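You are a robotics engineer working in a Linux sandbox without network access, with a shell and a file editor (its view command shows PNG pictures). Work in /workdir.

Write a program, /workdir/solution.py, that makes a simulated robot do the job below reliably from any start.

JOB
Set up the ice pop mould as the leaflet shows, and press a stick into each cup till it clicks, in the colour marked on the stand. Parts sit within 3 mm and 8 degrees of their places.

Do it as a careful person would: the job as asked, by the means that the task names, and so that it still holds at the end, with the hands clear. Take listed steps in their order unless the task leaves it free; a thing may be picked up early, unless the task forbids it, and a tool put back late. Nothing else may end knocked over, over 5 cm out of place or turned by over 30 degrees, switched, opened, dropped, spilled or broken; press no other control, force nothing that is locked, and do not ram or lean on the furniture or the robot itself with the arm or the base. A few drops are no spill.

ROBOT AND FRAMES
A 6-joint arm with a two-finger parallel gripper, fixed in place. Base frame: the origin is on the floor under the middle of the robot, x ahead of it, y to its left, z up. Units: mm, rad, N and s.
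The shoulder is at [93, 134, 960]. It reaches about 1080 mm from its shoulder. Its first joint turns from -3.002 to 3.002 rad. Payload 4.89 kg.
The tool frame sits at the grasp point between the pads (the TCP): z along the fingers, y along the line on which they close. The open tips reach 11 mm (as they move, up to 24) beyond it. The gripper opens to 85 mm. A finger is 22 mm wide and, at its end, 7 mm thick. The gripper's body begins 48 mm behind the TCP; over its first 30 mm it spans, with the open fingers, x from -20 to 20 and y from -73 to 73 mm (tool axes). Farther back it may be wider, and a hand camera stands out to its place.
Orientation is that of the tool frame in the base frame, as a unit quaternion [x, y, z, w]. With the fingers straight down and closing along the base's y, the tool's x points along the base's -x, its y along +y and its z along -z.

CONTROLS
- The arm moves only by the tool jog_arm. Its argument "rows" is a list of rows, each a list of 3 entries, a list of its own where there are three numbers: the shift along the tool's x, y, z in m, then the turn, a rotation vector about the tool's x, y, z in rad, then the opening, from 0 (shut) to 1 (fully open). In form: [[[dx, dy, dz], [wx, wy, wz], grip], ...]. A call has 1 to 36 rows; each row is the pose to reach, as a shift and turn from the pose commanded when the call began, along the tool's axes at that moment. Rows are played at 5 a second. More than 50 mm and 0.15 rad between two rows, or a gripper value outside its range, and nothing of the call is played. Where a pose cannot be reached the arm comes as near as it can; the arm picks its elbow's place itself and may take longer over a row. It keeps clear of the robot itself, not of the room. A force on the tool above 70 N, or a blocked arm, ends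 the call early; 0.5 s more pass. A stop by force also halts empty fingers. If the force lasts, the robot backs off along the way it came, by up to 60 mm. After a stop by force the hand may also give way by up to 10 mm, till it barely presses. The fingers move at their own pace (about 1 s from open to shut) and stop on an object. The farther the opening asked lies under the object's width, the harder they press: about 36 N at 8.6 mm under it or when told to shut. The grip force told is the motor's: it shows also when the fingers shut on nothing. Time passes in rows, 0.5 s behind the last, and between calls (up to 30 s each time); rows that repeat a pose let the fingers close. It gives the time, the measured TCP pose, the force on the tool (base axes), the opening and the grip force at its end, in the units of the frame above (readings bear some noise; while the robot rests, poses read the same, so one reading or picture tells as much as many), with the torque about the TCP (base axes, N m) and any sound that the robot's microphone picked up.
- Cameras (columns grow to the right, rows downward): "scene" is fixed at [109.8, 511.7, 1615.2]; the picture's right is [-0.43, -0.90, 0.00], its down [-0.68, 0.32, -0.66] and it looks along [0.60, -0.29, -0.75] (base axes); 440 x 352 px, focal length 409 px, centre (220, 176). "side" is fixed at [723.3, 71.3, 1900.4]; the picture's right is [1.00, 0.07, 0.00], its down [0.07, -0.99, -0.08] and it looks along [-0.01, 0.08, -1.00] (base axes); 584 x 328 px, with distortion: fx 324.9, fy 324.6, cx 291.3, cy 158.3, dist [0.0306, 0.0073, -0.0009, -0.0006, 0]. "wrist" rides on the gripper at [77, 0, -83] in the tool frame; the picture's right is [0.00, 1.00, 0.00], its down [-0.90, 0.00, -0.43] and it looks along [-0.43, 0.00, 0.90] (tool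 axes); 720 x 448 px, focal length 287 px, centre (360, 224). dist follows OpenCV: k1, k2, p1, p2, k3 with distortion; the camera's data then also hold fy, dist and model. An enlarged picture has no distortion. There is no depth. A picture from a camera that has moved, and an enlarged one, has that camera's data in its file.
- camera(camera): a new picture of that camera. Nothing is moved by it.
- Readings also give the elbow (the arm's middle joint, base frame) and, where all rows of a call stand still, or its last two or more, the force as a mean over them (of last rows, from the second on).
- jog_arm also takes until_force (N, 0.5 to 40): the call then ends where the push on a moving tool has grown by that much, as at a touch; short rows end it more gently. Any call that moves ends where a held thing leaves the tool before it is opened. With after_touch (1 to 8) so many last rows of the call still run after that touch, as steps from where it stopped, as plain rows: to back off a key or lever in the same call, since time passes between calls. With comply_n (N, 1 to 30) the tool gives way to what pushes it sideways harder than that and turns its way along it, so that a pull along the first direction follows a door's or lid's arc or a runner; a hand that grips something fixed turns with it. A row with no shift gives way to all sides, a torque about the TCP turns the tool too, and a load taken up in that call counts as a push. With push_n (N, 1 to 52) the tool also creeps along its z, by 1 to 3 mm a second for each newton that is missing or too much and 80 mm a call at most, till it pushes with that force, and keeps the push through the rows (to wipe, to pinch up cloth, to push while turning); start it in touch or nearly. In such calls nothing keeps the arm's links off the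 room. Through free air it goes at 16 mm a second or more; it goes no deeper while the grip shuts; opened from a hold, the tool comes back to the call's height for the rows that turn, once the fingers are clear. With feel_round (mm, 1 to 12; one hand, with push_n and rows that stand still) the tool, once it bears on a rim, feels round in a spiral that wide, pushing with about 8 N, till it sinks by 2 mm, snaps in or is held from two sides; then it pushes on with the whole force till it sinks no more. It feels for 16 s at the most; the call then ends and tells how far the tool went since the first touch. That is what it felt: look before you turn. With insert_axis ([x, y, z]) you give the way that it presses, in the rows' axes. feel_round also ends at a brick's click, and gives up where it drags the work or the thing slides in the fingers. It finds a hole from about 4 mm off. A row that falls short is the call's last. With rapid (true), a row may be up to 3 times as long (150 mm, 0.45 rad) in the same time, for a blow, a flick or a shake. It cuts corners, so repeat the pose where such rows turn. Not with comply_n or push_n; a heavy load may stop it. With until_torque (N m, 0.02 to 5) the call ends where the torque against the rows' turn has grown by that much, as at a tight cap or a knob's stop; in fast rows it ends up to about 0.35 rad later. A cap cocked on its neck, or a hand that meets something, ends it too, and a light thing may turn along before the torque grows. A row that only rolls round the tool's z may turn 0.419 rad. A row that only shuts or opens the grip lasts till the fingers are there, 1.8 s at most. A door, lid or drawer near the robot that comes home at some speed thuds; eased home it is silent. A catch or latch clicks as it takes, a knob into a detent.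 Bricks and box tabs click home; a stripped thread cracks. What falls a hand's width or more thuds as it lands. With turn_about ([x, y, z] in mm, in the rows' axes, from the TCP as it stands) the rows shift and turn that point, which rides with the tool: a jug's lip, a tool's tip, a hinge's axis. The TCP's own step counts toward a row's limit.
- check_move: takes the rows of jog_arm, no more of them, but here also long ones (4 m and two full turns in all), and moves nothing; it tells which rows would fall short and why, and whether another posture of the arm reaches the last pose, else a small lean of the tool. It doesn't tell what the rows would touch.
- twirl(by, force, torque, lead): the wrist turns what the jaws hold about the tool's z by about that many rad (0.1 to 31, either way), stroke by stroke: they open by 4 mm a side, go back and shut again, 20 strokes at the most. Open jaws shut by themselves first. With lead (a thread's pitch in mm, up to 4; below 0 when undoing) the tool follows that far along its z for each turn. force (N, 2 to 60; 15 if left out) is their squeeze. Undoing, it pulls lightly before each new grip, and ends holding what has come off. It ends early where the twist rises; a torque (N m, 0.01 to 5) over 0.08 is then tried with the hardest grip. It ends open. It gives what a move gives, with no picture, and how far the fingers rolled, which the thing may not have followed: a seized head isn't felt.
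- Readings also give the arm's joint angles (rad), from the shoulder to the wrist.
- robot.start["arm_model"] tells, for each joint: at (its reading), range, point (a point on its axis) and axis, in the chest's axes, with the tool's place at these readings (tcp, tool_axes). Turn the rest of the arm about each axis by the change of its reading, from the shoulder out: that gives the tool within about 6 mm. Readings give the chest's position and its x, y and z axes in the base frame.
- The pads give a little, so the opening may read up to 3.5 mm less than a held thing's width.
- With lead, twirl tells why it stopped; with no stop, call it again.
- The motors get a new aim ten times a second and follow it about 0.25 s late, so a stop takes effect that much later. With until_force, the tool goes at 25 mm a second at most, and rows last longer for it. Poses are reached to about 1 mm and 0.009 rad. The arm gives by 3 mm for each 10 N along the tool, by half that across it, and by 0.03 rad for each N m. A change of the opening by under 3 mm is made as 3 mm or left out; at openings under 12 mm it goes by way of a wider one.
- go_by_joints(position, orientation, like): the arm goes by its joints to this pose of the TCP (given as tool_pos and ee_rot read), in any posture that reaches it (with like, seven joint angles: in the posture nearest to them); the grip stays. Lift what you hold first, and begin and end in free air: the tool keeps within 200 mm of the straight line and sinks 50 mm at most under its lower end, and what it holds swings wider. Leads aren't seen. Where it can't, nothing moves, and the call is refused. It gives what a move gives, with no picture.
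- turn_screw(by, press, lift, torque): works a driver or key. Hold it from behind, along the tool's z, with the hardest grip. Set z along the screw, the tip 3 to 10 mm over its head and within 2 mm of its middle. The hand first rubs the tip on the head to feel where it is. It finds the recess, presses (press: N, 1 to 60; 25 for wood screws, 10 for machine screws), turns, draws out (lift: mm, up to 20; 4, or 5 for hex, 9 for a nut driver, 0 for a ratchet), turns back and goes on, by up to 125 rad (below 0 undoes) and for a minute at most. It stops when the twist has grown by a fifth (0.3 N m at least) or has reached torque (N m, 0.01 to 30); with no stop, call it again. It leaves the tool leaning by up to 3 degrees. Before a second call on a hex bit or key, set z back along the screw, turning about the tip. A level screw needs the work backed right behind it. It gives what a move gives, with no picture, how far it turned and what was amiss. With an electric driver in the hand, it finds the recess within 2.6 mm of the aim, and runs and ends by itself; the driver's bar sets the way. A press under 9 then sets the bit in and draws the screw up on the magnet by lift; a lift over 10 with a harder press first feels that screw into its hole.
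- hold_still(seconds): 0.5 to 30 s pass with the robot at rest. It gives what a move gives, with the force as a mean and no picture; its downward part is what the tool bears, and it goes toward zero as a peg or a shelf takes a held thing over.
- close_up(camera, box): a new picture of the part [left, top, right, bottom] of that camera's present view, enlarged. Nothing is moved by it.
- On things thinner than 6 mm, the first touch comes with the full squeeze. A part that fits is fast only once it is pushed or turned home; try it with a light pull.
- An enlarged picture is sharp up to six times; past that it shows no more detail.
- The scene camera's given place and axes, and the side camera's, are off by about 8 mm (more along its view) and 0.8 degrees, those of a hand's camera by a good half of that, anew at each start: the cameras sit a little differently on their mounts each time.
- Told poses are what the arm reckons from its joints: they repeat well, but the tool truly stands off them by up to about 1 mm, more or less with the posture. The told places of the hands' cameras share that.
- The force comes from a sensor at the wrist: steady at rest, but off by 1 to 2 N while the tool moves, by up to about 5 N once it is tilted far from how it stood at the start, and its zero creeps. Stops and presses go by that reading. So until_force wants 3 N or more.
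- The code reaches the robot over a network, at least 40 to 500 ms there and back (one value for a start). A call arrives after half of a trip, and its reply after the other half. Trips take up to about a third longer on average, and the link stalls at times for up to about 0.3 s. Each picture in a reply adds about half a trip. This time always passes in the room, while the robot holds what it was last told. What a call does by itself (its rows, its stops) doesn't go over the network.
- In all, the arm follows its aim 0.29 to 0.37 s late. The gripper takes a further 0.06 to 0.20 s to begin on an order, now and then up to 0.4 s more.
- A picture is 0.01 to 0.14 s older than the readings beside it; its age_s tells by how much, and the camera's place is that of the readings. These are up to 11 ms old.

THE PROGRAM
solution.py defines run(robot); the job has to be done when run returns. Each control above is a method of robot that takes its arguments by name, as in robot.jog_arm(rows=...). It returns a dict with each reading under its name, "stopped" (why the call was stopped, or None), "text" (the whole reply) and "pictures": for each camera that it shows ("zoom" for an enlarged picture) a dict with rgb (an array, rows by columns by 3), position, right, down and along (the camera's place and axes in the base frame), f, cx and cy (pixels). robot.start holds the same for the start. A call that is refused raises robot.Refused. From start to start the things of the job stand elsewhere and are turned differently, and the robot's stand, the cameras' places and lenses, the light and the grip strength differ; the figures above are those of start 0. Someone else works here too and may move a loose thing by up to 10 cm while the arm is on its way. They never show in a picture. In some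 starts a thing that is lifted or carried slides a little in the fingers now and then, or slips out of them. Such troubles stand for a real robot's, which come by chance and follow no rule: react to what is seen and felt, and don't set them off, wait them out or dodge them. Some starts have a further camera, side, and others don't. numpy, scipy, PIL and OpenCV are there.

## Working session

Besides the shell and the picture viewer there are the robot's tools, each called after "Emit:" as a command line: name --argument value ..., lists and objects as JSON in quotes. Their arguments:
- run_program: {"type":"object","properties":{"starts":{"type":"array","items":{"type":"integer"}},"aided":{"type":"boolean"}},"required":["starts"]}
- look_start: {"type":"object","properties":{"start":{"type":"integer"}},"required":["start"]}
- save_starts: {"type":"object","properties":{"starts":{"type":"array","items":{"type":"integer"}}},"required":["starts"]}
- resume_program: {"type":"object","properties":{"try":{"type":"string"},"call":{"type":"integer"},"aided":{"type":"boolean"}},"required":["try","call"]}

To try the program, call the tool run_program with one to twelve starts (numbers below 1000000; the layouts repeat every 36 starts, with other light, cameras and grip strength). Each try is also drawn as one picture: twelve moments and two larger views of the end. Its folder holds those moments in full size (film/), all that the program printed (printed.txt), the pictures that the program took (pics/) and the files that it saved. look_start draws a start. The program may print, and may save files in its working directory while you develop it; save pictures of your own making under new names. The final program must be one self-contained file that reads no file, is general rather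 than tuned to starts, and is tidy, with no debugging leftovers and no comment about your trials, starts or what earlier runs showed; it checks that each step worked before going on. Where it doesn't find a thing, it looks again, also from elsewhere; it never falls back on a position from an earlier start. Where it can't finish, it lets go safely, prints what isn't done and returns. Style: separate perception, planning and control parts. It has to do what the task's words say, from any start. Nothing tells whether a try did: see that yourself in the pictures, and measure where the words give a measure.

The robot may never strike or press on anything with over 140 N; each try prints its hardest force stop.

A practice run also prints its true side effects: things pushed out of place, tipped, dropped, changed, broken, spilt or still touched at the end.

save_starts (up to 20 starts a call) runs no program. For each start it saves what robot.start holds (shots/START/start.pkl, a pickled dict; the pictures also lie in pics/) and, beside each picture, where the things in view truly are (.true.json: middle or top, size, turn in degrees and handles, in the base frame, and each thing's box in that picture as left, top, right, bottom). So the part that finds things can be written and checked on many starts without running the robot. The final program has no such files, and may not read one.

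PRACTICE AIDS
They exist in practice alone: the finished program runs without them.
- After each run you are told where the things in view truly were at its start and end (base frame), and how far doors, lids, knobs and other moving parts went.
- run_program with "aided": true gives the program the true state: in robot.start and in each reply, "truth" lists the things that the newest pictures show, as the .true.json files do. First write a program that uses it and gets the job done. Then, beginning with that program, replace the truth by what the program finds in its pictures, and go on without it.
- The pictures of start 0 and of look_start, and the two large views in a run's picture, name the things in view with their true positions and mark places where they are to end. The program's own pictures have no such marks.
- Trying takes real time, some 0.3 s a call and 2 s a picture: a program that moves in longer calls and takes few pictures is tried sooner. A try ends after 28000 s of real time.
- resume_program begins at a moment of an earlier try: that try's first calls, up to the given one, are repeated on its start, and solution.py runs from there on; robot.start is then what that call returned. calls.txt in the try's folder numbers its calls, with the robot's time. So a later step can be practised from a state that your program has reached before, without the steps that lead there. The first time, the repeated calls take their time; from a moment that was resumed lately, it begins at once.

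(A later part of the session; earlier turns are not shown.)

```bash
cd /workdir; cat > lay.py <<'E'
import json,pickle,numpy as np,glob
def things(s):
    out=[]
    for c in ['scene','side','wrist']:
        try: t=json.load(open(f'shots/{s}/pics/000_{c}.true.json'))['things']
        except FileNotFoundError: continue
        for a in t:
            if not any(b['name']==a['name'] and b['centre']==a['centre'] for b in out): out.append(a)
    return out
def frame(T):
    r=sorted([t for t in T if 'rail' in t['name']],key=lambda t:-t['centre'][1])
    a,b=np.array(r[0]['centre']),np.array(r[1]['centre'])
    u=(b-a)[:2]; L=np.linalg.norm(u); u/=L; v=np.array([-u[1],u[0]])
    return (a+b)[:2]/2-102*v,np.array([u,v]),a[2]-26,L,r
if __name__=='__main__':
  for s in range(36):
    T=things(s); o,R,z,L,r=frame(T)
    S=pickle.load(open(f'shots/{s}/start.pkl','rb'))
    loc=lambda t:tuple(int(x) for x in np.round(R@(np.array(t['centre'][:2])-o)))
    print(s,'o',o.round(),'yaw %.0f'%np.degrees(np.arctan2(R[0,1],R[0,0])),[t['yaw'] for t in r],'L %.0f'%L,'z',z,'sh',S['chest position'][2],'tcp',S['tool_pos'],len(S['pictures']),[loc(t) for t in T if 'stand' in t['name']], 'base',(R@-o).round())
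    print('    cups',' '.join(f"{loc(t)}{'' if t['tilt']<3 else 'T%d'%t['tilt']}" for t in T if 'cup' in t['name']).replace(', ',','))
    print('    ',' '.join(f"{t['name'][0]}{loc(t)}z{int(t['centre'][2]-z)}t{t['tilt']}" for t in T if 'stick' in t['name']).replace(', ',','))
E
python3 lay.py
```

```text
0 o [742. 233.] yaw -45 [-45.0, -45.0] L 450 z 740.0 sh 960.0 tcp [560.2, 14.2, 1065.5] 3 [(0, 0)] base [-360. -689.]
    cups (-388,87) (-325,-102) (-161,-122) (-231,-91) (-248,-5) (-53,-107)
     r(379,-3)z18t86 y(180,-119)z23t107 g(306,-5)z62t7 r(390,-68)z23t110 y(175,26)z64t0 g(230,-9)z59t0
1 o [742. 162.] yaw -45 [-45.0, -45.0] L 450 z 740.0 sh 960.1 tcp [281.4, 419.1, 1052.4] 3 [] base [-410. -639.]
    cups (-272,-55) (-231,-137) (37,115) (-360,-13) (-223,23) (-60,103)
     r(121,172)z23t107 y(116,-123)z22t104 g(315,-101)z23t107 r(318,-10)z59t0 y(186,-128)z23t107 g(234,185)z24t112
2 o [812.  91.] yaw -45 [-45.0, -45.0] L 450 z 740.0 sh 960.1 tcp [560.9, 4.1, 1116.5] 3 [(-1, 1)] base [-511. -638.]
    cups (-383,-5)T85 (-379,-78) (-64,-104) (-252,-102) (-240,26) (-61,174)
     r(375,-86)z23t107 y(16,-119)z23t107 g(247,190)z23t110 r(363,9)z23t107 y(175,26)z64t0 g(279,-81)z23t107
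3 o [706. 197.] yaw -45 [-45.0, -45.0] L 451 z 740.0 sh 960.1 tcp [350.6, 441.8, 1120.6] 3 [] base [-360. -639.]
    cups (-360,-119) (-249,-3) (-93,-121) (-370,-31) (-387,88) (-234,202)
     r(378,47)z23t107 y(42,-131)z23t107 g(351,-95)z23t107 r(366,-38)z22t104 y(164,-105)z23t107 g(271,-85)z23t107
4 o [671. 162.] yaw -45 [-45.0, -45.0] L 450 z 740.0 sh 960.1 tcp [501.7, 38.9, 1119.8] 3 [(0, 2)] base [-360. -589.]
    cups (-258,45) (-394,28) (-86,-128) (-284,-123) (-369,-117) (-156,-3)
     r(240,26)z64t0 y(169,-101)z23t107 g(377,42)z23t107 r(441,-94)z23t110 y(70,-125)z23t107 g(279,-129)z23t107
5 o [671. 162.] yaw -45 [-45.0, -45.0] L 450 z 740.0 sh 960.0 tcp [592.5, 9.2, 1109.2] 3 [(0, 2)] base [-360. -589.]
    cups (-408,-37) (-271,-32) (-145,-141) (-310,26) (-378,57) (16,106)
     r(221,168)z23t107 y(206,-131)z23t107 g(373,-47)z23t107 r(371,24)z22t104 y(175,26)z64t0 g(303,-149)z23t106
6 o [777. 198.] yaw -45 [-45.0, -45.0] L 450 z 740.0 sh 960.2 tcp [493.3, 405.6, 1065.4] 3 [] base [-409. -689.]
    cups (-358,-110) (-313,31) (-161,-4) (-386,23) (-243,-136) (37,127)
     r(307,-96)z23t107 y(34,-92)z20t93 g(391,-37)z24t112 r(195,171)z23t107 y(175,26)z64t0 g(216,-98)z23t107
7 o [742. 162.] yaw -45 [-45.0, -45.0] L 450 z 740.0 sh 960.1 tcp [520.1, -166.3, 1040.3] 3 [] base [-410. -639.]
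    cups (-367,29) (-275,-108) (-49,-116) (-393,-82) (-315,-27) (99,178)
     r(223,-121)z23t107 y(145,-129)z22t104 g(425,144)z22t104 r(343,-105)z23t107 y(175,26)z64t0 g(264,2)z64t2
8 o [777. 127.] yaw -45 [-45.0, -45.0] L 450 z 740.0 sh 959.9 tcp [621.2, 125.7, 1083.4] 3 [(1, 1)] base [-460. -639.]
    cups (-270,-100) (-377,-53) (-91,192) (-336,35) (-240,26) (-105,-141)
     r(235,-104)z23t107 y(5,-104)z23t107 g(304,-7)z59t0 r(375,19)z23t107 y(112,-135)z23t107 g(380,-81)z23t107
9 o [812.  21.] yaw -45 [-45.0, -45.0] L 450 z 740.0 sh 959.9 tcp [542.5, -351.3, 1052.0] 3 [] base [-561. -588.]
    cups (-320,-89) (-379,68) (-185,-130) (-255,-28) (-404,-74) (-81,165)
     r(343,4)z23t107 y(183,-114)z22t103 g(167,178)z23t107 r(354,-120)z23t107 y(6,-124)z23t107 g(242,-121)z23t107
10 o [742.  21.] yaw -45 [-45.0, -45.0] L 450 z 740.0 sh 960.1 tcp [582.3, -40.8, 1070.3] 3 [(0, 0)] base [-510. -539.]
    cups (-373,77) (-298,-101) (-34,176) (-381,-84) (-289,32) (-175,168)
     r(357,-83)z23t107 y(158,-97)z23t107 g(347,-13)z30t95 r(107,176)z23t107 y(175,-9)z59t0 g(279,-120)z23t107
11 o [742.  21.] yaw -45 [-45.0, -45.0] L 450 z 740.0 sh 960.0 tcp [545.4, 313.9, 1080.1] 3 [] base [-510. -539.]
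    cups (-270,-52) (-313,21) (-218,-138) (-301,-133) (-387,-45) (-47,115)
     r(284,-119)z23t107 y(190,-126)z23t107 g(356,-97)z23t107 r(382,-27)z24t112 y(83,-127)z23t107 g(240,-44)z64t0
12 o [777.  56.] yaw -45 [-45.0, -45.0] L 450 z 740.0 sh 960.2 tcp [572.4, -179.4, 1055.6] 3 [(0, 2)] base [-510. -589.]
    cups (-249,-80) (-377,-98) (-119,-141) (-290,-11) (-371,19) (4,184)
     r(215,-96)z23t107 y(52,-126)z23t107 g(433,24)z23t110 r(305,26)z64t0 y(122,-137)z23t107 g(378,81)z23t107
13 o [706.  56.] yaw -45 [-45.0, -45.0] L 450 z 740.0 sh 960.2 tcp [511.7, -254.7, 1014.5] 3 [(-1, 1)] base [-461. -538.]
    cups (-376,53) (-354,-93) (-156,-118) (-257,-139) (-302,34) (-205,195)
     r(369,29)z23t107 y(146,5)z64t3 g(315,-137)z23t107 r(254,-142)z23t107 y(-30,-101)z23t107 g(240,-71)z64t4
14 o [812. 162.] yaw -45 [-45.0, -45.0] L 450 z 740.0 sh 960.0 tcp [374.4, 391.2, 1047.1] 3 [] base [-461. -688.]
    cups (-332,-108)T85 (-247,38) (-71,-137) (-406,43) (-380,-23) (19,167)
     r(238,-8)z59t0 y(175,-43)z64t0 g(369,15)z23t107 r(348,-112)z23t110 y(64,-137)z23t110 g(211,-122)z23t107
15 o [706. 127.] yaw -45 [-45.0, -45.0] L 450 z 740.0 sh 960.0 tcp [585.8, -262.3, 1015.6] 3 [] base [-411. -589.]
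    cups (-356,-123) (-243,-116) (-53,180) (-387,-50)T85 (-376,89) (42,155)
     r(371,19)z22t104 y(76,-124)z23t107 g(320,-127)z23t107 r(305,25)z64t0 y(176,26)z64t0 g(378,-47)z19t88
16 o [742.  91.] yaw -45 [-45.0, -45.0] L 450 z 740.0 sh 959.8 tcp [329.2, 362.3, 1115.6] 3 [] base [-460. -589.]
    cups (-325,-80) (-244,26) (-178,178) (-252,-109)T85 (-378,7) (-184,-140)
     r(240,26)z64t0 y(177,-129)z23t107 g(394,18)z23t110 r(319,-109)z23t107 y(-35,-136)z23t107 g(380,65)z22t104
17 o [742. 233.] yaw -45 [-45.0, -45.0] L 450 z 740.0 sh 960.1 tcp [401.3, 304.0, 1090.3] 3 [] base [-360. -689.]
    cups (-225,-119) (-375,62) (84,161) (-392,-61) (-295,-114) (-82,-141)
     r(303,26)z64t0 y(175,-44)z64t0 g(314,-143)z23t107 r(377,-13)z23t107 y(175,26)z64t0 g(228,-116)z23t107
18 o [742. 233.] yaw -45 [-45.0, -45.0] L 450 z 740.0 sh 960.1 tcp [560.5, 5.3, 1042.9] 3 [(0, 0)] base [-360. -689.]
    cups (-385,49) (-360,-125) (54,110) (-388,-20) (-310,-38) (-164,-31)
     r(240,-10)z59t0 y(70,-115)z23t107 g(315,3)z64t1 r(279,-137)z23t107 y(162,-114)z22t103 g(389,50)z22t104
19 o [812. 162.] yaw -45 [-45.0, -45.0] L 450 z 740.0 sh 960.1 tcp [551.2, 98.4, 1106.9] 3 [(-1, 1)] base [-461. -688.]
    cups (-401,-53) (-233,-133) (-152,-10) (-308,-107)T85 (-302,-8) (-80,-112)
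     r(237,171)z23t107 y(147,-114)z23t107 g(355,-110)z23t107 r(261,-122)z23t107 y(38,-124)z23t107 g(333,23)z64t0
20 o [636. 127.] yaw -45 [-45.0, -45.0] L 450 z 740.0 sh 960.0 tcp [454.5, -139.8, 1110.0] 3 [] base [-360. -539.]
    cups (-368,-115) (-240,-43) (-214,-139) (-283,19) (-373,9) (-87,164)
     r(266,181)z23t107 y(175,-43)z64t0 g(446,22)z23t110 r(266,-129)z23t107 y(163,-130)z23t107 g(347,-78)z23t107
21 o [706. 197.] yaw -45 [-45.0, -45.0] L 451 z 740.0 sh 960.0 tcp [542.4, -122.5, 1117.9] 3 [] base [-360. -639.]
    cups (-404,34) (-333,13) (-161,-122) (-370,-90) (-255,-35) (-4,163)
     r(368,61)z23t107 y(180,-104)z23t107 g(366,-109)z23t107 r(151,201)z23t110 y(26,-131)z23t107 g(261,-106)z23t107
22 o [742. 233.] yaw -45 [-45.0, -45.0] L 450 z 740.0 sh 960.1 tcp [560.1, -19.2, 1056.9] 3 [(0, 0)] base [-360. -689.]
    cups (-284,-112) (-399,60) (-189,-57) (-224,26) (-395,-40) (-88,-107)
     r(177,166)z23t107 y(-23,-119)z23t107 g(276,169)z23t107 r(305,26)z64t0 y(175,26)z64t0 g(223,-95)z23t107
23 o [812. 162.] yaw -45 [-45.0, -45.0] L 450 z 740.0 sh 960.0 tcp [409.6, 483.9, 1031.3] 3 [] base [-461. -688.]
    cups (-317,-19) (-406,-2) (-158,-128) (-273,-136) (-240,-53) (-195,180)
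     r(235,-126)z23t110 y(174,-103)z22t104 g(124,174)z23t107 r(220,169)z23t107 y(175,26)z64t0 g(320,-131)z23t107
24 o [812.  91.] yaw -45 [-45.0, -45.0] L 451 z 740.0 sh 960.1 tcp [264.1, 356.8, 1037.0] 3 [] base [-510. -639.]
    cups (-335,-121) (-397,0) (26,116) (-235,-114) (-376,86) (-170,26)
     r(231,169)z23t107 y(175,-7)z59t0 g(375,-49)z23t107 r(320,-87)z23t107 y(182,-134)z23t107 g(240,-43)z64t0
25 o [812. 162.] yaw -45 [-45.0, -45.0] L 450 z 740.0 sh 959.9 tcp [360.1, 274.3, 1107.2] 3 [] base [-461. -688.]
    cups (-254,-60) (-371,-58) (-101,188) (-368,48) (-248,-127) (-194,-37)
     r(239,-42)z64t0 y(163,-130)z23t110 g(413,-117)z23t110 r(185,246)z23t110 y(175,26)z64t0 g(329,-131)z23t107
26 o [777. 197.] yaw -45 [-45.0, -45.0] L 450 z 740.0 sh 960.1 tcp [312.3, 446.6, 1119.4] 3 [] base [-409. -690.]
    cups (-399,-33) (-265,-114) (-76,-110) (-279,13) (-390,-96) (-99,190)
     r(363,-98)z23t107 y(175,-43)z64t0 g(370,35)z23t107 r(243,-127)z23t107 y(175,26)z64t0 g(120,170)z23t107
27 o [706. 197.] yaw -45 [-45.0, -45.0] L 451 z 740.0 sh 960.0 tcp [618.6, 32.9, 1017.2] 3 [(0, 1)] base [-360. -639.]
    cups (-384,85) (-253,-5) (26,130) (-382,-10)T85 (-343,-96) (-85,190)
     r(244,177)z23t107 y(42,-137)z23t107 g(180,171)z18t86 r(359,-121)z23t107 y(175,26)z64t0 g(365,24)z23t107
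28 o [742.  91.] yaw -45 [-45.0, -45.0] L 450 z 740.0 sh 960.1 tcp [335.0, 500.0, 1068.5] 3 [] base [-459. -590.]
    cups (-401,-19) (-336,-54) (-63,193) (-347,-114) (-392,44) (-4,181)T85
     r(240,-16)z64t4 y(162,-112)z20t95 g(310,-89)z23t107 r(355,39)z23t107 y(175,26)z64t0 g(379,-47)z23t107
29 o [706. 127.] yaw -45 [-45.0, -45.0] L 450 z 740.0 sh 959.9 tcp [358.8, 371.4, 1088.9] 3 [] base [-411. -589.]
    cups (-347,-131) (-289,-121) (-158,-115) (-389,-48) (-317,17) (72,115)
     r(176,177)z22t104 y(79,-124)z23t107 g(327,-86)z23t107 r(201,-141)z23t107 y(178,-9)z59t0 g(376,49)z23t107
30 o [706. 127.] yaw -45 [-45.0, -45.0] L 450 z 740.0 sh 960.0 tcp [441.9, -37.7, 1035.0] 3 [(0, 1)] base [-411. -589.]
    cups (-384,-9) (-262,-60) (-111,176) (-339,-111)T85 (-378,57) (38,119)
     r(281,183)z23t107 y(177,-123)z23t107 g(238,-8)z59t0 r(334,-144)z23t107 y(176,26)z64t0 g(375,-21)z23t107
31 o [742.  21.] yaw -45 [-45.0, -45.0] L 450 z 740.0 sh 960.0 tcp [456.0, 342.9, 1109.2] 3 [] base [-510. -539.]
    cups (-359,-120) (-297,-136) (-146,174) (-404,-59) (-376,67) (-182,-131)
     r(236,-144)z23t107 y(105,-108)z23t107 g(310,-10)z59t0 r(235,-9)z59t0 y(-10,-106)z23t107 g(97,185)z23t107
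32 o [812. 162.] yaw -45 [-45.0, -45.0] L 450 z 740.0 sh 960.1 tcp [617.3, 57.3, 1026.3] 3 [(-1, 1)] base [-461. -688.]
    cups (-403,50) (-323,-118) (-206,19) (-221,-98) (-391,-94) (-225,180)
     r(180,187)z23t107 y(141,-122)z23t107 g(286,-111)z23t107 r(346,-69)z23t107 y(175,26)z64t0 g(214,-133)z23t107
33 o [777. 197.] yaw -45 [-45.0, -45.0] L 450 z 740.0 sh 959.9 tcp [302.9, 331.0, 1113.9] 3 [] base [-409. -690.]
    cups (-264,-106) (-359,-114) (-23,182) (-405,56) (-378,-5) (-5,121)
     r(272,-151)z23t107 y(175,-117)z23t107 g(273,-108)z23t110 r(281,151)z23t110 y(88,-125)z23t107 g(378,-98)z23t110
34 o [777. 127.] yaw -45 [-45.0, -45.0] L 450 z 740.0 sh 960.0 tcp [594.3, -226.8, 1045.5] 3 [] base [-460. -639.]
    cups (-406,21) (-234,-5) (-187,-121) (-316,-13) (-326,-131) (-45,120)
     r(240,26)z64t0 y(201,-106)z23t107 g(358,-82)z23t107 r(303,-9)z59t0 y(159,-9)z59t0 g(285,-105)z23t107
35 o [777. 198.] yaw -45 [-45.0, -45.0] L 450 z 740.0 sh 960.2 tcp [365.0, 295.1, 1064.3] 3 [] base [-409. -689.]
    cups (-289,-36) (-384,-54) (22,182) (-344,-118) (-291,41) (-180,-143)
     r(176,180)z23t107 y(170,-118)z23t107 g(328,-102)z23t107 r(339,-17)z33t121 y(22,-115)z23t107 g(271,-116)z23t107
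```

```bash
cd /workdir; cat > xlib.py <<'E'
import numpy as np, cv2
from scipy.spatial.transform import Rotation as Rot
def unit(v): v=np.asarray(v,float); return v/np.linalg.norm(v)
CAM_P=np.array([77.,0,-83]); CAM_R=np.array([[0,1,0],[-0.9025,0,-0.4307],[-0.4307,0,0.9025]]).T
class A:
    def __init__(s,robot):
        s.r=robot; s.last=robot.start; s.g=min(1,robot.start['opening']/85); s.sync()
    def sync(s):
        s.p=np.array(s.last['tool_pos'],float); s.R=Rot.from_quat(s.last['ee_rot']).as_matrix()
    def move(s,p=None,R=None,g=None,step=40,astep=0.13,hold=0,**kw):
        p=s.p if p is None else np.array(p,float); R=s.R if R is None else R
        if g is not None: s.g=g
        w=Rot.from_matrix(s.R.T@R).as_rotvec(); d=s.R.T@(p-s.p)
        n=int(max(1,np.ceil(np.linalg.norm(d)/step),np.ceil(np.linalg.norm(w)/astep)))
        if n+hold>36:
            s.move((s.p+p)/2,s.R@Rot.from_rotvec(w/2).as_matrix(),None,step,astep,0,**kw)
            if s.last['stopped']: return s.last
            return s.move(p,R,None,step,astep,hold,**kw)
        rows=[[list(d*k/n/1000),list(w*k/n),s.g] for k in range(1,n+1)]; rows+=[rows[-1]]*hold
        s.last=s.r.jog_arm(rows=rows,**kw)
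        if s.last['stopped'] or kw: s.sync()
        else: s.p,s.R=p,R
        return s.last
    def look(s,eye,target,down):
        z=unit(np.array(target,float)-eye); x=unit(np.cross(down,z)); y=np.cross(z,x)
        R=np.array([x,y,z]).T@CAM_R.T
        return s.move(eye-R@CAM_P,R,hold=2)
def proj(pic,X):
    d=np.asarray(X,float)-pic['position']
    return np.array([pic['cx']+pic['f']*(d@pic['right'])/(d@pic['along']),pic['cy']+pic['f']*(d@pic['down'])/(d@pic['along'])]).T
def down(yaw):
    x=np.array([np.cos(yaw),np.sin(yaw),0]); z=np.array([0,0,-1.]); return np.array([x,np.cross(z,x),z]).T
E
cat > e1.py <<'E'
def run(robot):
    a=A(robot)
    o=np.array([742,233,740.]); u=unit([1,-1,0]); v=unit([1,1,0]); z=np.array([0,0,1.])
    W=lambda x,y,h:o+x*u+y*v+h*z
    def zoom(X,w,h=None):
        pic=robot.camera(camera='wrist')['pictures']['wrist']; c=proj(pic,X); h=h or w*448/720
        r=robot.close_up(camera='wrist',box=[int(c[0]-w/2),int(c[1]-h/2),int(c[0]+w/2),int(c[1]+h/2)])
        print(r['text'],{k:(x if k!='rgb' else x.shape) for k,x in r['pictures']['zoom'].items()})
    r=a.look(W(120,120,380),W(120,480,130),-z); print(r['text'],list(r['pictures']))
    zoom(W(120,480,130),360)
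    r=robot.close_up(camera='wrist',box=[220,110,370,230])
    r=robot.close_up(camera='wrist',box=[360,110,510,230])
    r=robot.close_up(camera='wrist',box=[220,210,370,330])
    r=robot.close_up(camera='wrist',box=[360,210,510,330])
    r=a.look(W(0,-260,330),W(0,0,50),-z); print(r['text'])
    zoom(W(0,0,50),240)
    zoom(W(180,-119,20),120)
    r=a.look(W(250,-50,330),W(250,0,50),-v); print(r['text'])
    zoom(W(250,0,50),300)
E
cat xlib.py e1.py > solution.py
```

```text
(no output)
```

Emit:
run_program --starts '[0]' --aided true

```text
start 0: the program ran to its end; ended at 14 s after 15 calls; force stops 0; side effects: none; picture: runs/003_start0/film.png
truly, at the start (base frame, mm): blue rail middle [655.0, 464.0, 766.0], turned -45.0 degrees; blue rail middle [973.0, 146.0, 766.0], turned -45.0 degrees; mould cup middle [529.0, 569.0, 781.0], turned -155.0 degrees; mould cup middle [440.0, 391.0, 781.0], turned -31.0 degrees; mould cup middle [542.0, 260.0, 781.0], turned 57.0 degrees; mould cup middle [514.0, 332.0, 781.0], turned 67.0 degrees; mould cup middle [563.0, 405.0, 790.0], turned 180.0 degrees; mould cup middle [629.0, 195.0, 781.0], turned 18.0 degrees; red pop stick middle [1008.0, -37.0, 758.0], turned 29.0 degrees; yellow pop stick middle [785.0, 22.0, 763.0], turned -101.0 degrees; green pop stick middle [955.0, 13.0, 802.0], turned -128.0 degrees; red pop stick middle [969.0, -91.0, 763.0], turned -71.0 degrees; yellow pop stick middle [884.0, 127.0, 804.0], turned -45.0 degrees; green pop stick middle [898.0, 64.0, 799.0], turned 147.0 degrees; mould stand middle [742.0, 233.0, 794.0], turned -45.0 degrees; mould board middle [767.0, 258.0, 775.0], turned -45.0 degrees
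truly, at the end (base frame, mm): blue rail middle [655.0, 464.0, 766.0], turned -45.0 degrees; blue rail middle [973.0, 146.0, 766.0], turned -45.0 degrees; mould cup middle [529.0, 569.0, 781.0], turned -155.0 degrees; mould cup middle [440.0, 391.0, 781.0], turned -31.0 degrees; mould cup middle [542.0, 260.0, 781.0], turned 57.0 degrees; mould cup middle [514.0, 332.0, 781.0], turned 67.0 degrees; mould cup middle [563.0, 405.0, 790.0], turned 180.0 degrees; mould cup middle [629.0, 195.0, 781.0], turned 18.0 degrees; red pop stick middle [1008.0, -37.0, 758.0], turned 29.0 degrees; yellow pop stick middle [785.0, 22.0, 763.0], turned -101.0 degrees; green pop stick middle [955.0, 13.0, 802.0], turned -128.0 degrees; red pop stick middle [969.0, -91.0, 763.0], turned -71.0 degrees; yellow pop stick middle [884.0, 127.0, 804.0], turned -45.0 degrees; green pop stick middle [898.0, 64.0, 799.0], turned 147.0 degrees; mould board middle [767.0, 258.0, 775.0], turned -45.0 degrees; mould stand middle [742.0, 233.0, 794.0], turned -45.0 degrees
[-0.5, -1.5, 0.1]
mean force: [-0.11, -1.89, 0.36]
torque: [0.04, 0.04, 0.11]
opening: 85.1
finger_force: 0.0
joint angles: [-0.028, 1.045, 0.0, 1.059, 3.438, 0.77, 2.971]
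elbow: [427.9, -2.9, 1172.8]
joints allow a turn about the tool's z of: [0.0, -5.934]
chest position: [-0.0, -0.1, 960.0]
chest axes: [[1.0, 0.0, 0.0], [0.0, 1.0, 0.0], [0.0, 0.0, 1.0]] []
2.00 times; it has an f, cx and cy of its own {'position': array([ 911.4,  233.6, 1119.5]), 'right': array([ 7.078e-01, -7.064e-01, -3.000e-04]), 'down': array([-0.4038, -0.4042, -0.8207]), 'along': array([ 0.5797,  0.581 , -0.5713]), 'f': 573.3, 'cx': 360.0, 'cy': 226.0, 'age_s': 0.093, 'rgb': (448, 720, 3)}
time: 9.8
tool_pos: [592.5, 84.2, 967.3]
ee_rot: [0.764, 0.317, 0.52, -0.215]
ft_force: [-0.1, -1.8, -0.3]
mean force: [-0.92, -1.8, -0.82]
torque: [0.15, -0.02, 0.18]
opening: 85.1
finger_force: 0.1
joint angles: [-0.559, 0.281, 0.0, 2.463, 3.262, 0.438, 2.133]
elbow: [164.1, -56.9, 1368.1]
joints allow a turn about the tool's z of: [0.873, -5.061]
chest position: [-0.0, -0.1, 960.0]
chest axes: [[1.0, 0.0, 0.0], [0.0, 1.0, 0.0], [0.0, 0.0, 1.0]]
3.00 times; it has an f, cx and cy of its own {'position': array([ 557.8,   49.9, 1068.6]), 'right': array([ 7.071e-01, -7.071e-01,  4.000e-04]), 'down': array([-0.5176, -0.5179, -0.6811]), 'along': array([ 0.4818,  0.4814, -0.7322]), 'f': 860.0, 'cx': 360.0, 'cy': 225.5, 'age_s': 0.072, 'rgb': (448, 720, 3)}
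6.00 times; it has an f, cx and cy of its own {'position': array([ 557.8,   49.9, 1068.7]), 'right': array([ 7.071e-01, -7.071e-01,  4.000e-04]), 'down': array([-0.5176, -0.5179, -0.6811]), 'along': array([ 0.4818,  0.4813, -0.7322]), 'f': 1720.0, 'cx': -600.0, 'cy': -346.0, 'age_s': 0.084, 'rgb': (448, 720, 3)}
time: 13.5
tool_pos: [872.8, 11.3, 957.5]
ee_rot: [0.88, 0.364, 0.281, -0.118]
ft_force: [-0.5, -0.5, -0.4]
mean force: [0.3, -1.1, -0.48]
torque: [0.09, -0.08, 0.03]
opening: 85.1
finger_force: 0.2
joint angles: [-0.311, 0.658, 0.0, 1.37, 2.34, 1.026, 2.135]
elbow: [309.0, -72.9, 1295.9]
joints allow a turn about the tool's z of: [0.873, -5.061]
chest position: [-0.0, -0.1, 960.0]
chest axes: [[1.0, 0.0, 0.0], [0.0, 1.0, 0.0], [0.0, 0.0, 1.0]]
2.40 times; it has an f, cx and cy of its own {'position': array([ 882.6,   21.6, 1069.3]), 'right': array([ 0.7068, -0.7074, -0.0029]), 'down': array([-0.6968, -0.6955, -0.1751]), 'along': array([ 0.1219,  0.1258, -0.9845]), 'f': 688.0, 'cx': 357.6, 'cy': 226.4, 'age_s': 0.084, 'rgb': (448, 720, 3)}
```

```bash
cd /workdir; ls -R runs/003_start0; cat runs/003_start0/calls.txt | cut -c1-150; head -20 runs/003_start0/printed.txt
```

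```text
runs/003_start0:
calls.txt
film
film.png
pics
printed.txt
solution.py

runs/003_start0/film:
00_0s.png
01_0s.png
02_5s.png
03_5s.png
04_5s.png
05_5s.png
06_10s.png
07_10s.png
08_10s.png
09_10s.png
10_14s.png
11_14s.png

runs/003_start0/pics:
000_scene.json
000_scene.png
000_side.json
000_side.png
000_wrist.json
000_wrist.png
003_wrist.json
003_wrist.png
004_zoom.json
004_zoom.png
005_zoom.json
005_zoom.png
006_zoom.json
006_zoom.png
007_zoom.json
007_zoom.png
008_zoom.json
008_zoom.png
010_wrist.json
010_wrist.png
011_zoom.json
011_zoom.png
013_wrist.json
013_wrist.png
014_zoom.json
014_zoom.png
016_wrist.json
016_wrist.png
017_zoom.json
017_zoom.png
1 5.1 s jog_arm
2 5.2 s camera
3 5.5 s close_up
4 5.7 s close_up
5 6.0 s close_up
6 6.2 s close_up
7 6.4 s close_up
8 9.8 s jog_arm
9 10.0 s camera
10 10.2 s close_up
11 10.5 s camera
12 10.7 s close_up
13 13.5 s jog_arm
14 13.7 s camera
15 13.9 s close_up
time: 5.1
tool_pos: [960.9, 282.3, 1030.7]
ee_rot: [0.704, 0.292, 0.597, -0.248]
ft_force: [-0.5, -1.5, 0.1]
mean force: [-0.11, -1.89, 0.36]
torque: [0.04, 0.04, 0.11]
opening: 85.1
finger_force: 0.0
joint angles: [-0.028, 1.045, 0.0, 1.059, 3.438, 0.77, 2.971]
elbow: [427.9, -2.9, 1172.8]
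joints allow a turn about the tool's z of: [0.0, -5.934]
chest position: [-0.0, -0.1, 960.0]
chest axes: [[1.0, 0.0, 0.0], [0.0, 1.0, 0.0], [0.0, 0.0, 1.0]] []
2.00 times; it has an f, cx and cy of its own {'position': array([ 911.4,  233.6, 1119.5]), 'right': array([ 7.078e-01, -7.064e-01, -3.000e-04]), 'down': array([-0.4038, -0.4042, -0.8207]), 'along': array([ 0.5797,  0.581 , -0.5713]), 'f': 573.3, 'cx': 360.0, 'cy': 226.0, 'age_s': 0.093, 'rgb': (448, 720, 3)}
time: 9.8
tool_pos: [592.5, 84.2, 967.3]
ee_rot: [0.764, 0.317, 0.52, -0.215]
ft_force: [-0.1, -1.8, -0.3]
mean force: [-0.92, -1.8, -0.82]
torque: [0.15, -0.02, 0.18]
```

```bash
cd /workdir; cat > mont.py <<'E'
import sys,cv2,numpy as np
def mont(files,cols,out='v/a.png',scale=1.0,label=True):
    ims=[cv2.imread(f) if isinstance(f,str) else f for f in files]
    h=max(i.shape[0] for i in ims); w=max(i.shape[1] for i in ims)
    o=np.zeros((h*((len(ims)+cols-1)//cols),w*cols,3),np.uint8)
    for k,i in enumerate(ims):
        y,x=k//cols*h,k%cols*w; o[y:y+i.shape[0],x:x+i.shape[1]]=i
        if label and isinstance(files[k],str): cv2.putText(o,files[k].split('/')[-1][:-4],(x+3,y+16),0,0.55,(0,255,255),1)
    cv2.imwrite(out,cv2.resize(o,None,fx=scale,fy=scale,interpolation=cv2.INTER_AREA if scale<1 else cv2.INTER_CUBIC))
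if __name__=='__main__': mont(sys.argv[3:],int(sys.argv[1]),scale=float(sys.argv[2]))
E
P=runs/003_start0/pics; python3 mont.py 2 1 $P/003_wrist.png $P/004_zoom.png $P/005_zoom.png $P/006_zoom.png $P/007_zoom.png $P/008_zoom.png; cp v/a.png v/b.png;  python3 mont.py 2 1 $P/010_wrist.png $P/011_zoom.png $P/014_zoom.png $P/016_wrist.png $P/017_zoom.png
```

```text
(no output)
```

View /workdir/v/b.png

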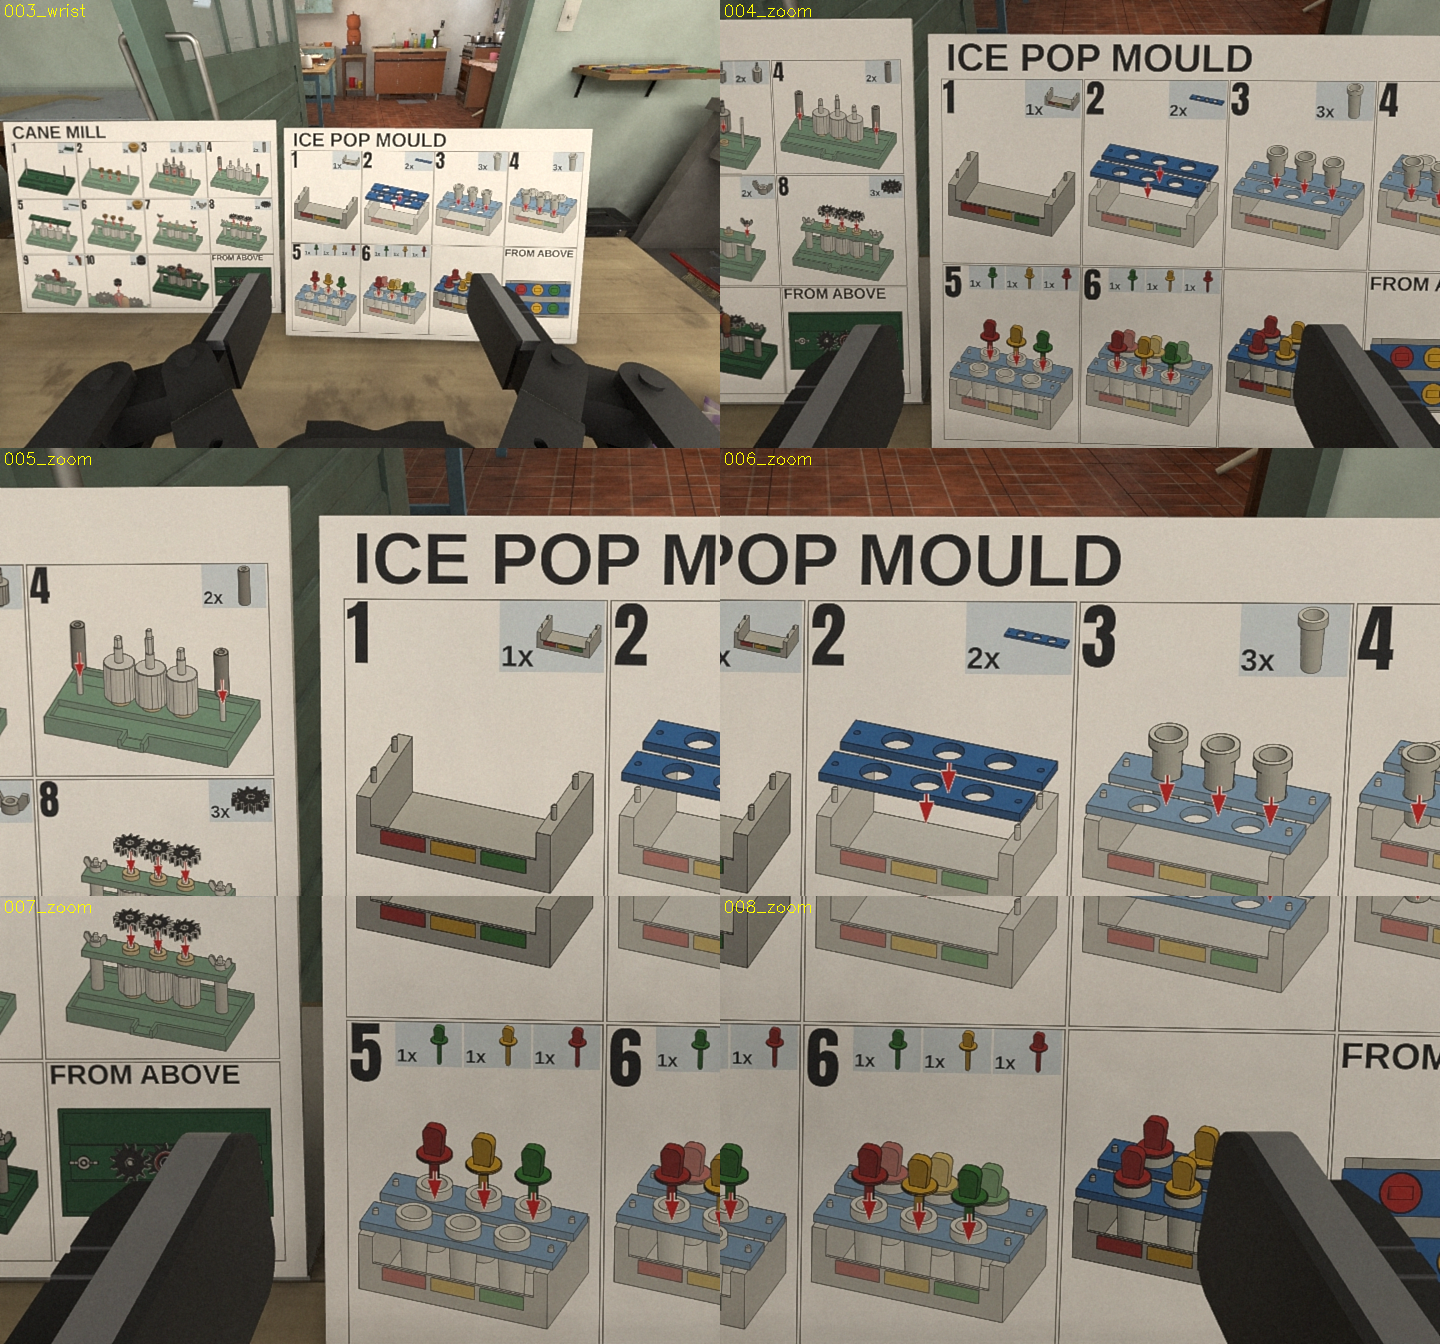

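View /workdir/v/a.png

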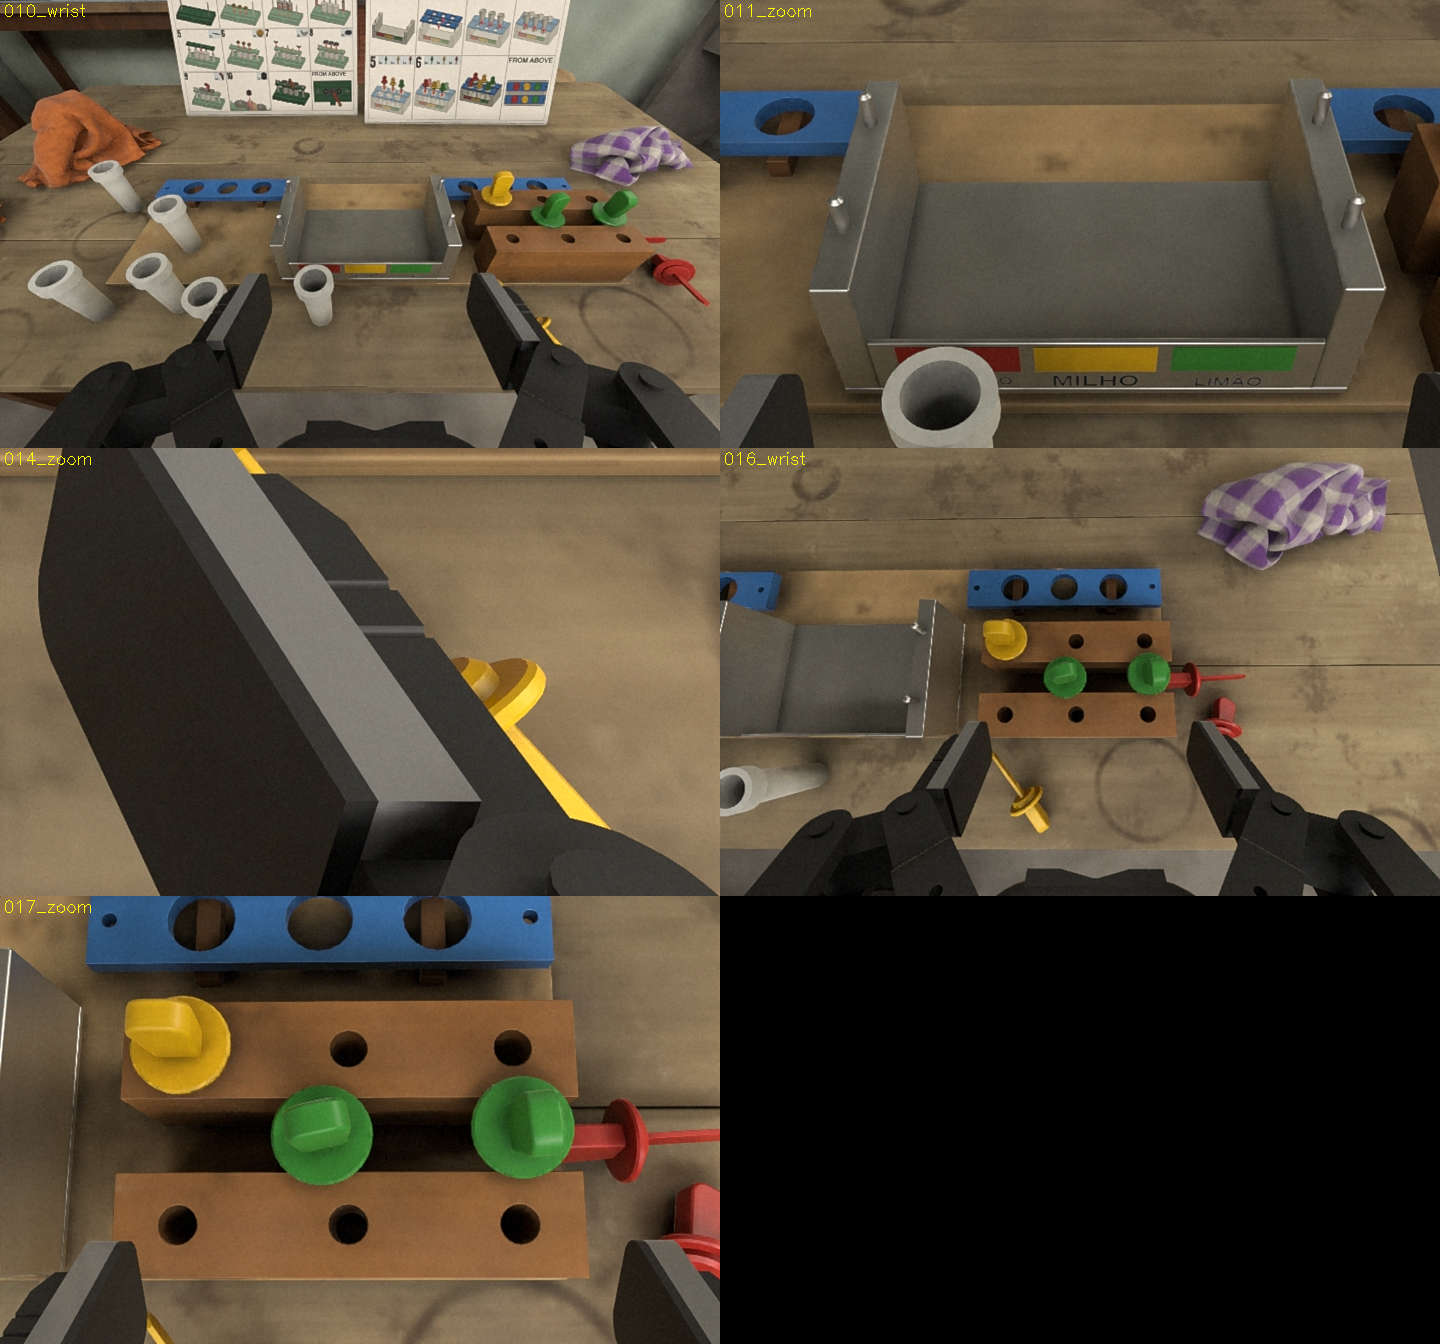

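```bash
cd /workdir; cat > e1.py <<'E'
import pickle
def run(robot):
    a=A(robot)
    o=np.array([812,91,740.]); u=unit([1,-1,0]); v=unit([1,1,0]); z=np.array([0,0,1.])
    W=lambda x,y,h:o+x*u+y*v+h*z
    def campic():
        return dict(position=a.p+a.R@CAM_P,right=a.R@CAM_R[:,0],down=a.R@CAM_R[:,1],along=a.R@CAM_R[:,2],f=286.7,cx=360,cy=224)
    def zoom(X,w,h=None):
        c=proj(campic(),X); h=h or w*448/720
        r=robot.close_up(camera='wrist',box=[int(c[0]-w/2),int(c[1]-h/2),int(c[0]+w/2),int(c[1]+h/2)])
    print(robot.start['truth'])
    r=a.look(W(200,140,360),W(200,480,30),-z)
    robot.camera(camera='wrist')
    r=robot.close_up(camera='wrist',box=[320,150,480,270])
    p=robot.camera(camera='scene')['pictures']['scene']; c=proj(p,a.p+a.R@[20,0,-60]); robot.close_up(camera='scene',box=[int(c[0]-60),int(c[1]-48),int(c[0]+60),int(c[1]+48)])
    r=a.look(W(16,-180,220),W(16,-119,20),-v); zoom(W(16,-119,20),180)
    r=a.look(W(375,-146,220),W(375,-86,20),-v); zoom(W(375,-86,20),180); zoom(W(279,-81,20),180)
    r=a.look(W(-383,-85,260),W(-383,-5,20),-v); zoom(W(-383,-5,20),180); zoom(W(-240,26,80),150)
    r=a.look(W(0,-100,300),W(0,0,80),-v); zoom(W(0,0,80),360); zoom(W(-100,0,90),150);zoom(W(100,0,90),150)
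    r=a.look(W(-225,0,250),W(-225,102,30),-v); zoom(W(-225,102,30),330)
    r=a.look(W(175,-200,220),W(175,26,40),-z); zoom(W(175,26,85),120)
    p=robot.camera(camera='scene')['pictures']['scene']; c=proj(p,a.p+a.R@[20,0,-60]); robot.close_up(camera='scene',box=[int(c[0]-60),int(c[1]-48),int(c[0]+60),int(c[1]+48)])
    p=robot.camera(camera='side')['pictures']['side']; c=proj(p,a.p+a.R@[20,0,-60]); robot.close_up(camera='side',box=[int(c[0]-80),int(c[1]-45),int(c[0]+80),int(c[1]+45)])
E
cat xlib.py e1.py > solution.py
```

```text
(no output)
```

Emit:
run_program --starts '[2]' --aided true

```text
start 2: the program ran to its end; ended at 30 s after 25 calls; force stops 0; side effects: none; picture: runs/004_start2/film.png
truly, at the start (base frame, mm): blue rail middle [725.0, 322.0, 766.0], turned -45.0 degrees; blue rail middle [1044.0, 4.0, 766.0], turned -45.0 degrees; mould cup middle [538.0, 358.0, 756.0], turned -126.0 degrees; mould cup middle [489.0, 303.0, 781.0], turned -40.0 degrees; mould cup middle [694.0, 62.0, 781.0], turned -129.0 degrees; mould cup middle [562.0, 197.0, 781.0], turned -152.0 degrees; mould cup middle [661.0, 279.0, 790.0], turned -45.0 degrees; mould cup middle [892.0, 257.0, 781.0], turned 26.0 degrees; red pop stick middle [1017.0, -235.0, 763.0], turned 171.0 degrees; yellow pop stick middle [740.0, -5.0, 763.0], turned 104.0 degrees; green pop stick middle [1122.0, 51.0, 763.0], turned -2.0 degrees; red pop stick middle [1076.0, -159.0, 763.0], turned 54.0 degrees; yellow pop stick middle [955.0, -14.0, 804.0], turned -45.0 degrees; green pop stick middle [953.0, -163.0, 763.0], turned 145.0 degrees; mould stand middle [813.0, 92.0, 794.0], turned -45.0 degrees
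truly, at the end (base frame, mm): blue rail middle [725.0, 322.0, 766.0], turned -45.0 degrees; blue rail middle [1044.0, 4.0, 766.0], turned -45.0 degrees; mould cup middle [538.0, 358.0, 756.0], turned -126.0 degrees; mould cup middle [489.0, 303.0, 781.0], turned -40.0 degrees; mould cup middle [694.0, 62.0, 781.0], turned -129.0 degrees; mould cup middle [562.0, 197.0, 781.0], turned -152.0 degrees; mould cup middle [661.0, 279.0, 790.0], turned -45.0 degrees; mould cup middle [892.0, 257.0, 781.0], turned 26.0 degrees; red pop stick middle [1017.0, -235.0, 763.0], turned 171.0 degrees; yellow pop stick middle [740.0, -5.0, 763.0], turned 104.0 degrees; green pop stick middle [1122.0, 51.0, 763.0], turned -2.0 degrees; red pop stick middle [1076.0, -159.0, 763.0], turned 54.0 degrees; yellow pop stick middle [955.0, -14.0, 804.0], turned -45.0 degrees; green pop stick middle [953.0, -163.0, 763.0], turned 145.0 degrees; mould board middle [838.0, 117.0, 775.0], turned -45.0 degrees; mould stand middle [813.0, 92.0, 794.0], turned -45.0 degrees
[{'name': 'blue rail', 'centre': [725.0, 322.0, 766.0], 'size': [220.0, 44.0, 10.0], 'yaw': -45.0, 'tilt': 0, 'foot_top_z': [761.0, 771.0]}, {'name': 'blue rail', 'centre': [1044.0, 4.0, 766.0], 'size': [220.0, 44.0, 10.0], 'yaw': -45.0, 'tilt': 0, 'foot_top_z': [761.0, 771.0]}, {'name': 'mould cup', 'centre': [538.0, 358.0, 756.0], 'size': [39.0, 37.0, 82.0], 'yaw': -126.0, 'tilt': 85, 'foot_top_z': [728.0, 784.0]}, {'name': 'mould cup', 'centre': [489.0, 303.0, 781.0], 'size': [39.0, 37.0, 82.0], 'yaw': -40.0, 'tilt': 0, 'foot_top_z': [740.0, 822.0]}, {'name': 'mould cup', 'centre': [694.0, 62.0, 781.0], 'size': [39.0, 37.0, 82.0], 'yaw': -129.0, 'tilt': 0, 'foot_top_z': [740.0, 822.0]}, {'name': 'mould cup', 'centre': [562.0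, 197.0, 781.0], 'size': [39.0, 37.0, 82.0], 'yaw': -152.0, 'tilt': 0, 'foot_top_z': [740.0, 822.0]}, {'name': 'mould cup', 'centre': [661.0, 279.0, 790.0], 'size': [39.0, 37.0, 82.0], 'yaw': -45.0, 'tilt': 0, 'foot_top_z': [749.0, 831.0]}, {'name': 'mould cup', 'centre': [892.0, 257.0, 781.0], 'size': [39.0, 37.0, 82.0], 'yaw': 26.0, 'tilt': 0, 'foot_top_z': [740.0, 822.0]}, {'name': 'red pop stick', 'centre': [1017.0, -235.0, 763.0], 'size': [39.0, 39.0, 99.0], 'yaw': 171.0, 'tilt': 107, 'foot_top_z': [730.0, 796.0]}, {'name': 'yellow pop stick', 'centre': [740.0, -5.0, 763.0], 'size': [39.0, 39.0, 99.0], 'yaw': 104.0, 'tilt': 107, 'foot_top_z': [730.0, 796.0]}, {'name': 'green pop stick', 'centre': [1122.0, 51.0, 763.0], 'size': [39.0, 39.0, 99.0], 'yaw': -2.0, 'tilt': 110, 'foot_top_z': [725.0, 802.0]}, {'name': 'red pop stick', 'centre': [1076.0, -159.0, 763.0], 'size': [39.0, 39.0, 99.0], 'yaw': 54.0, 'tilt': 107, 'foot_top_z': [730.0, 796.0]}, {'name': 'yellow pop stick', 'centre': [955.0, -14.0, 804.0], 'size': [39.0, 39.0, 99.0], 'yaw': -45.0, 'tilt': 0, 'foot_top_z': [755.0, 854.0]}, {'name': 'green pop stick', 'centre': [953.0, -163.0, 763.0], 'size': [39.0, 39.0, 99.0], 'yaw': 145.0, 'tilt': 107, 'foot_top_z': [730.0, 796.0]}, {'name': 'mould stand', 'centre': [813.0, 92.0, 794.0], 'size': [216.0, 128.0, 91.0], 'yaw': -45.0, 'tilt': 0, 'foot_top_z': [749.0, 840.0]}]
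```

```bash
cd /workdir; P=runs/004_start2/pics; ls $P/*zoom.png | xargs -n1 basename | tr '\n' ' '; Z=($P/*zoom.png); python3 mont.py 2 1 ${Z[@]:0:6}; cp v/a.png v/b.png;  python3 mont.py 2 1 ${Z[@]:6:8}
```

```text
004_zoom.png 006_zoom.png 008_zoom.png 011_zoom.png 012_zoom.png 015_zoom.png 016_zoom.png 018_zoom.png 019_zoom.png 020_zoom.png 023_zoom.png 025_zoom.png 027_zoom.png 029_zoom.png 
```

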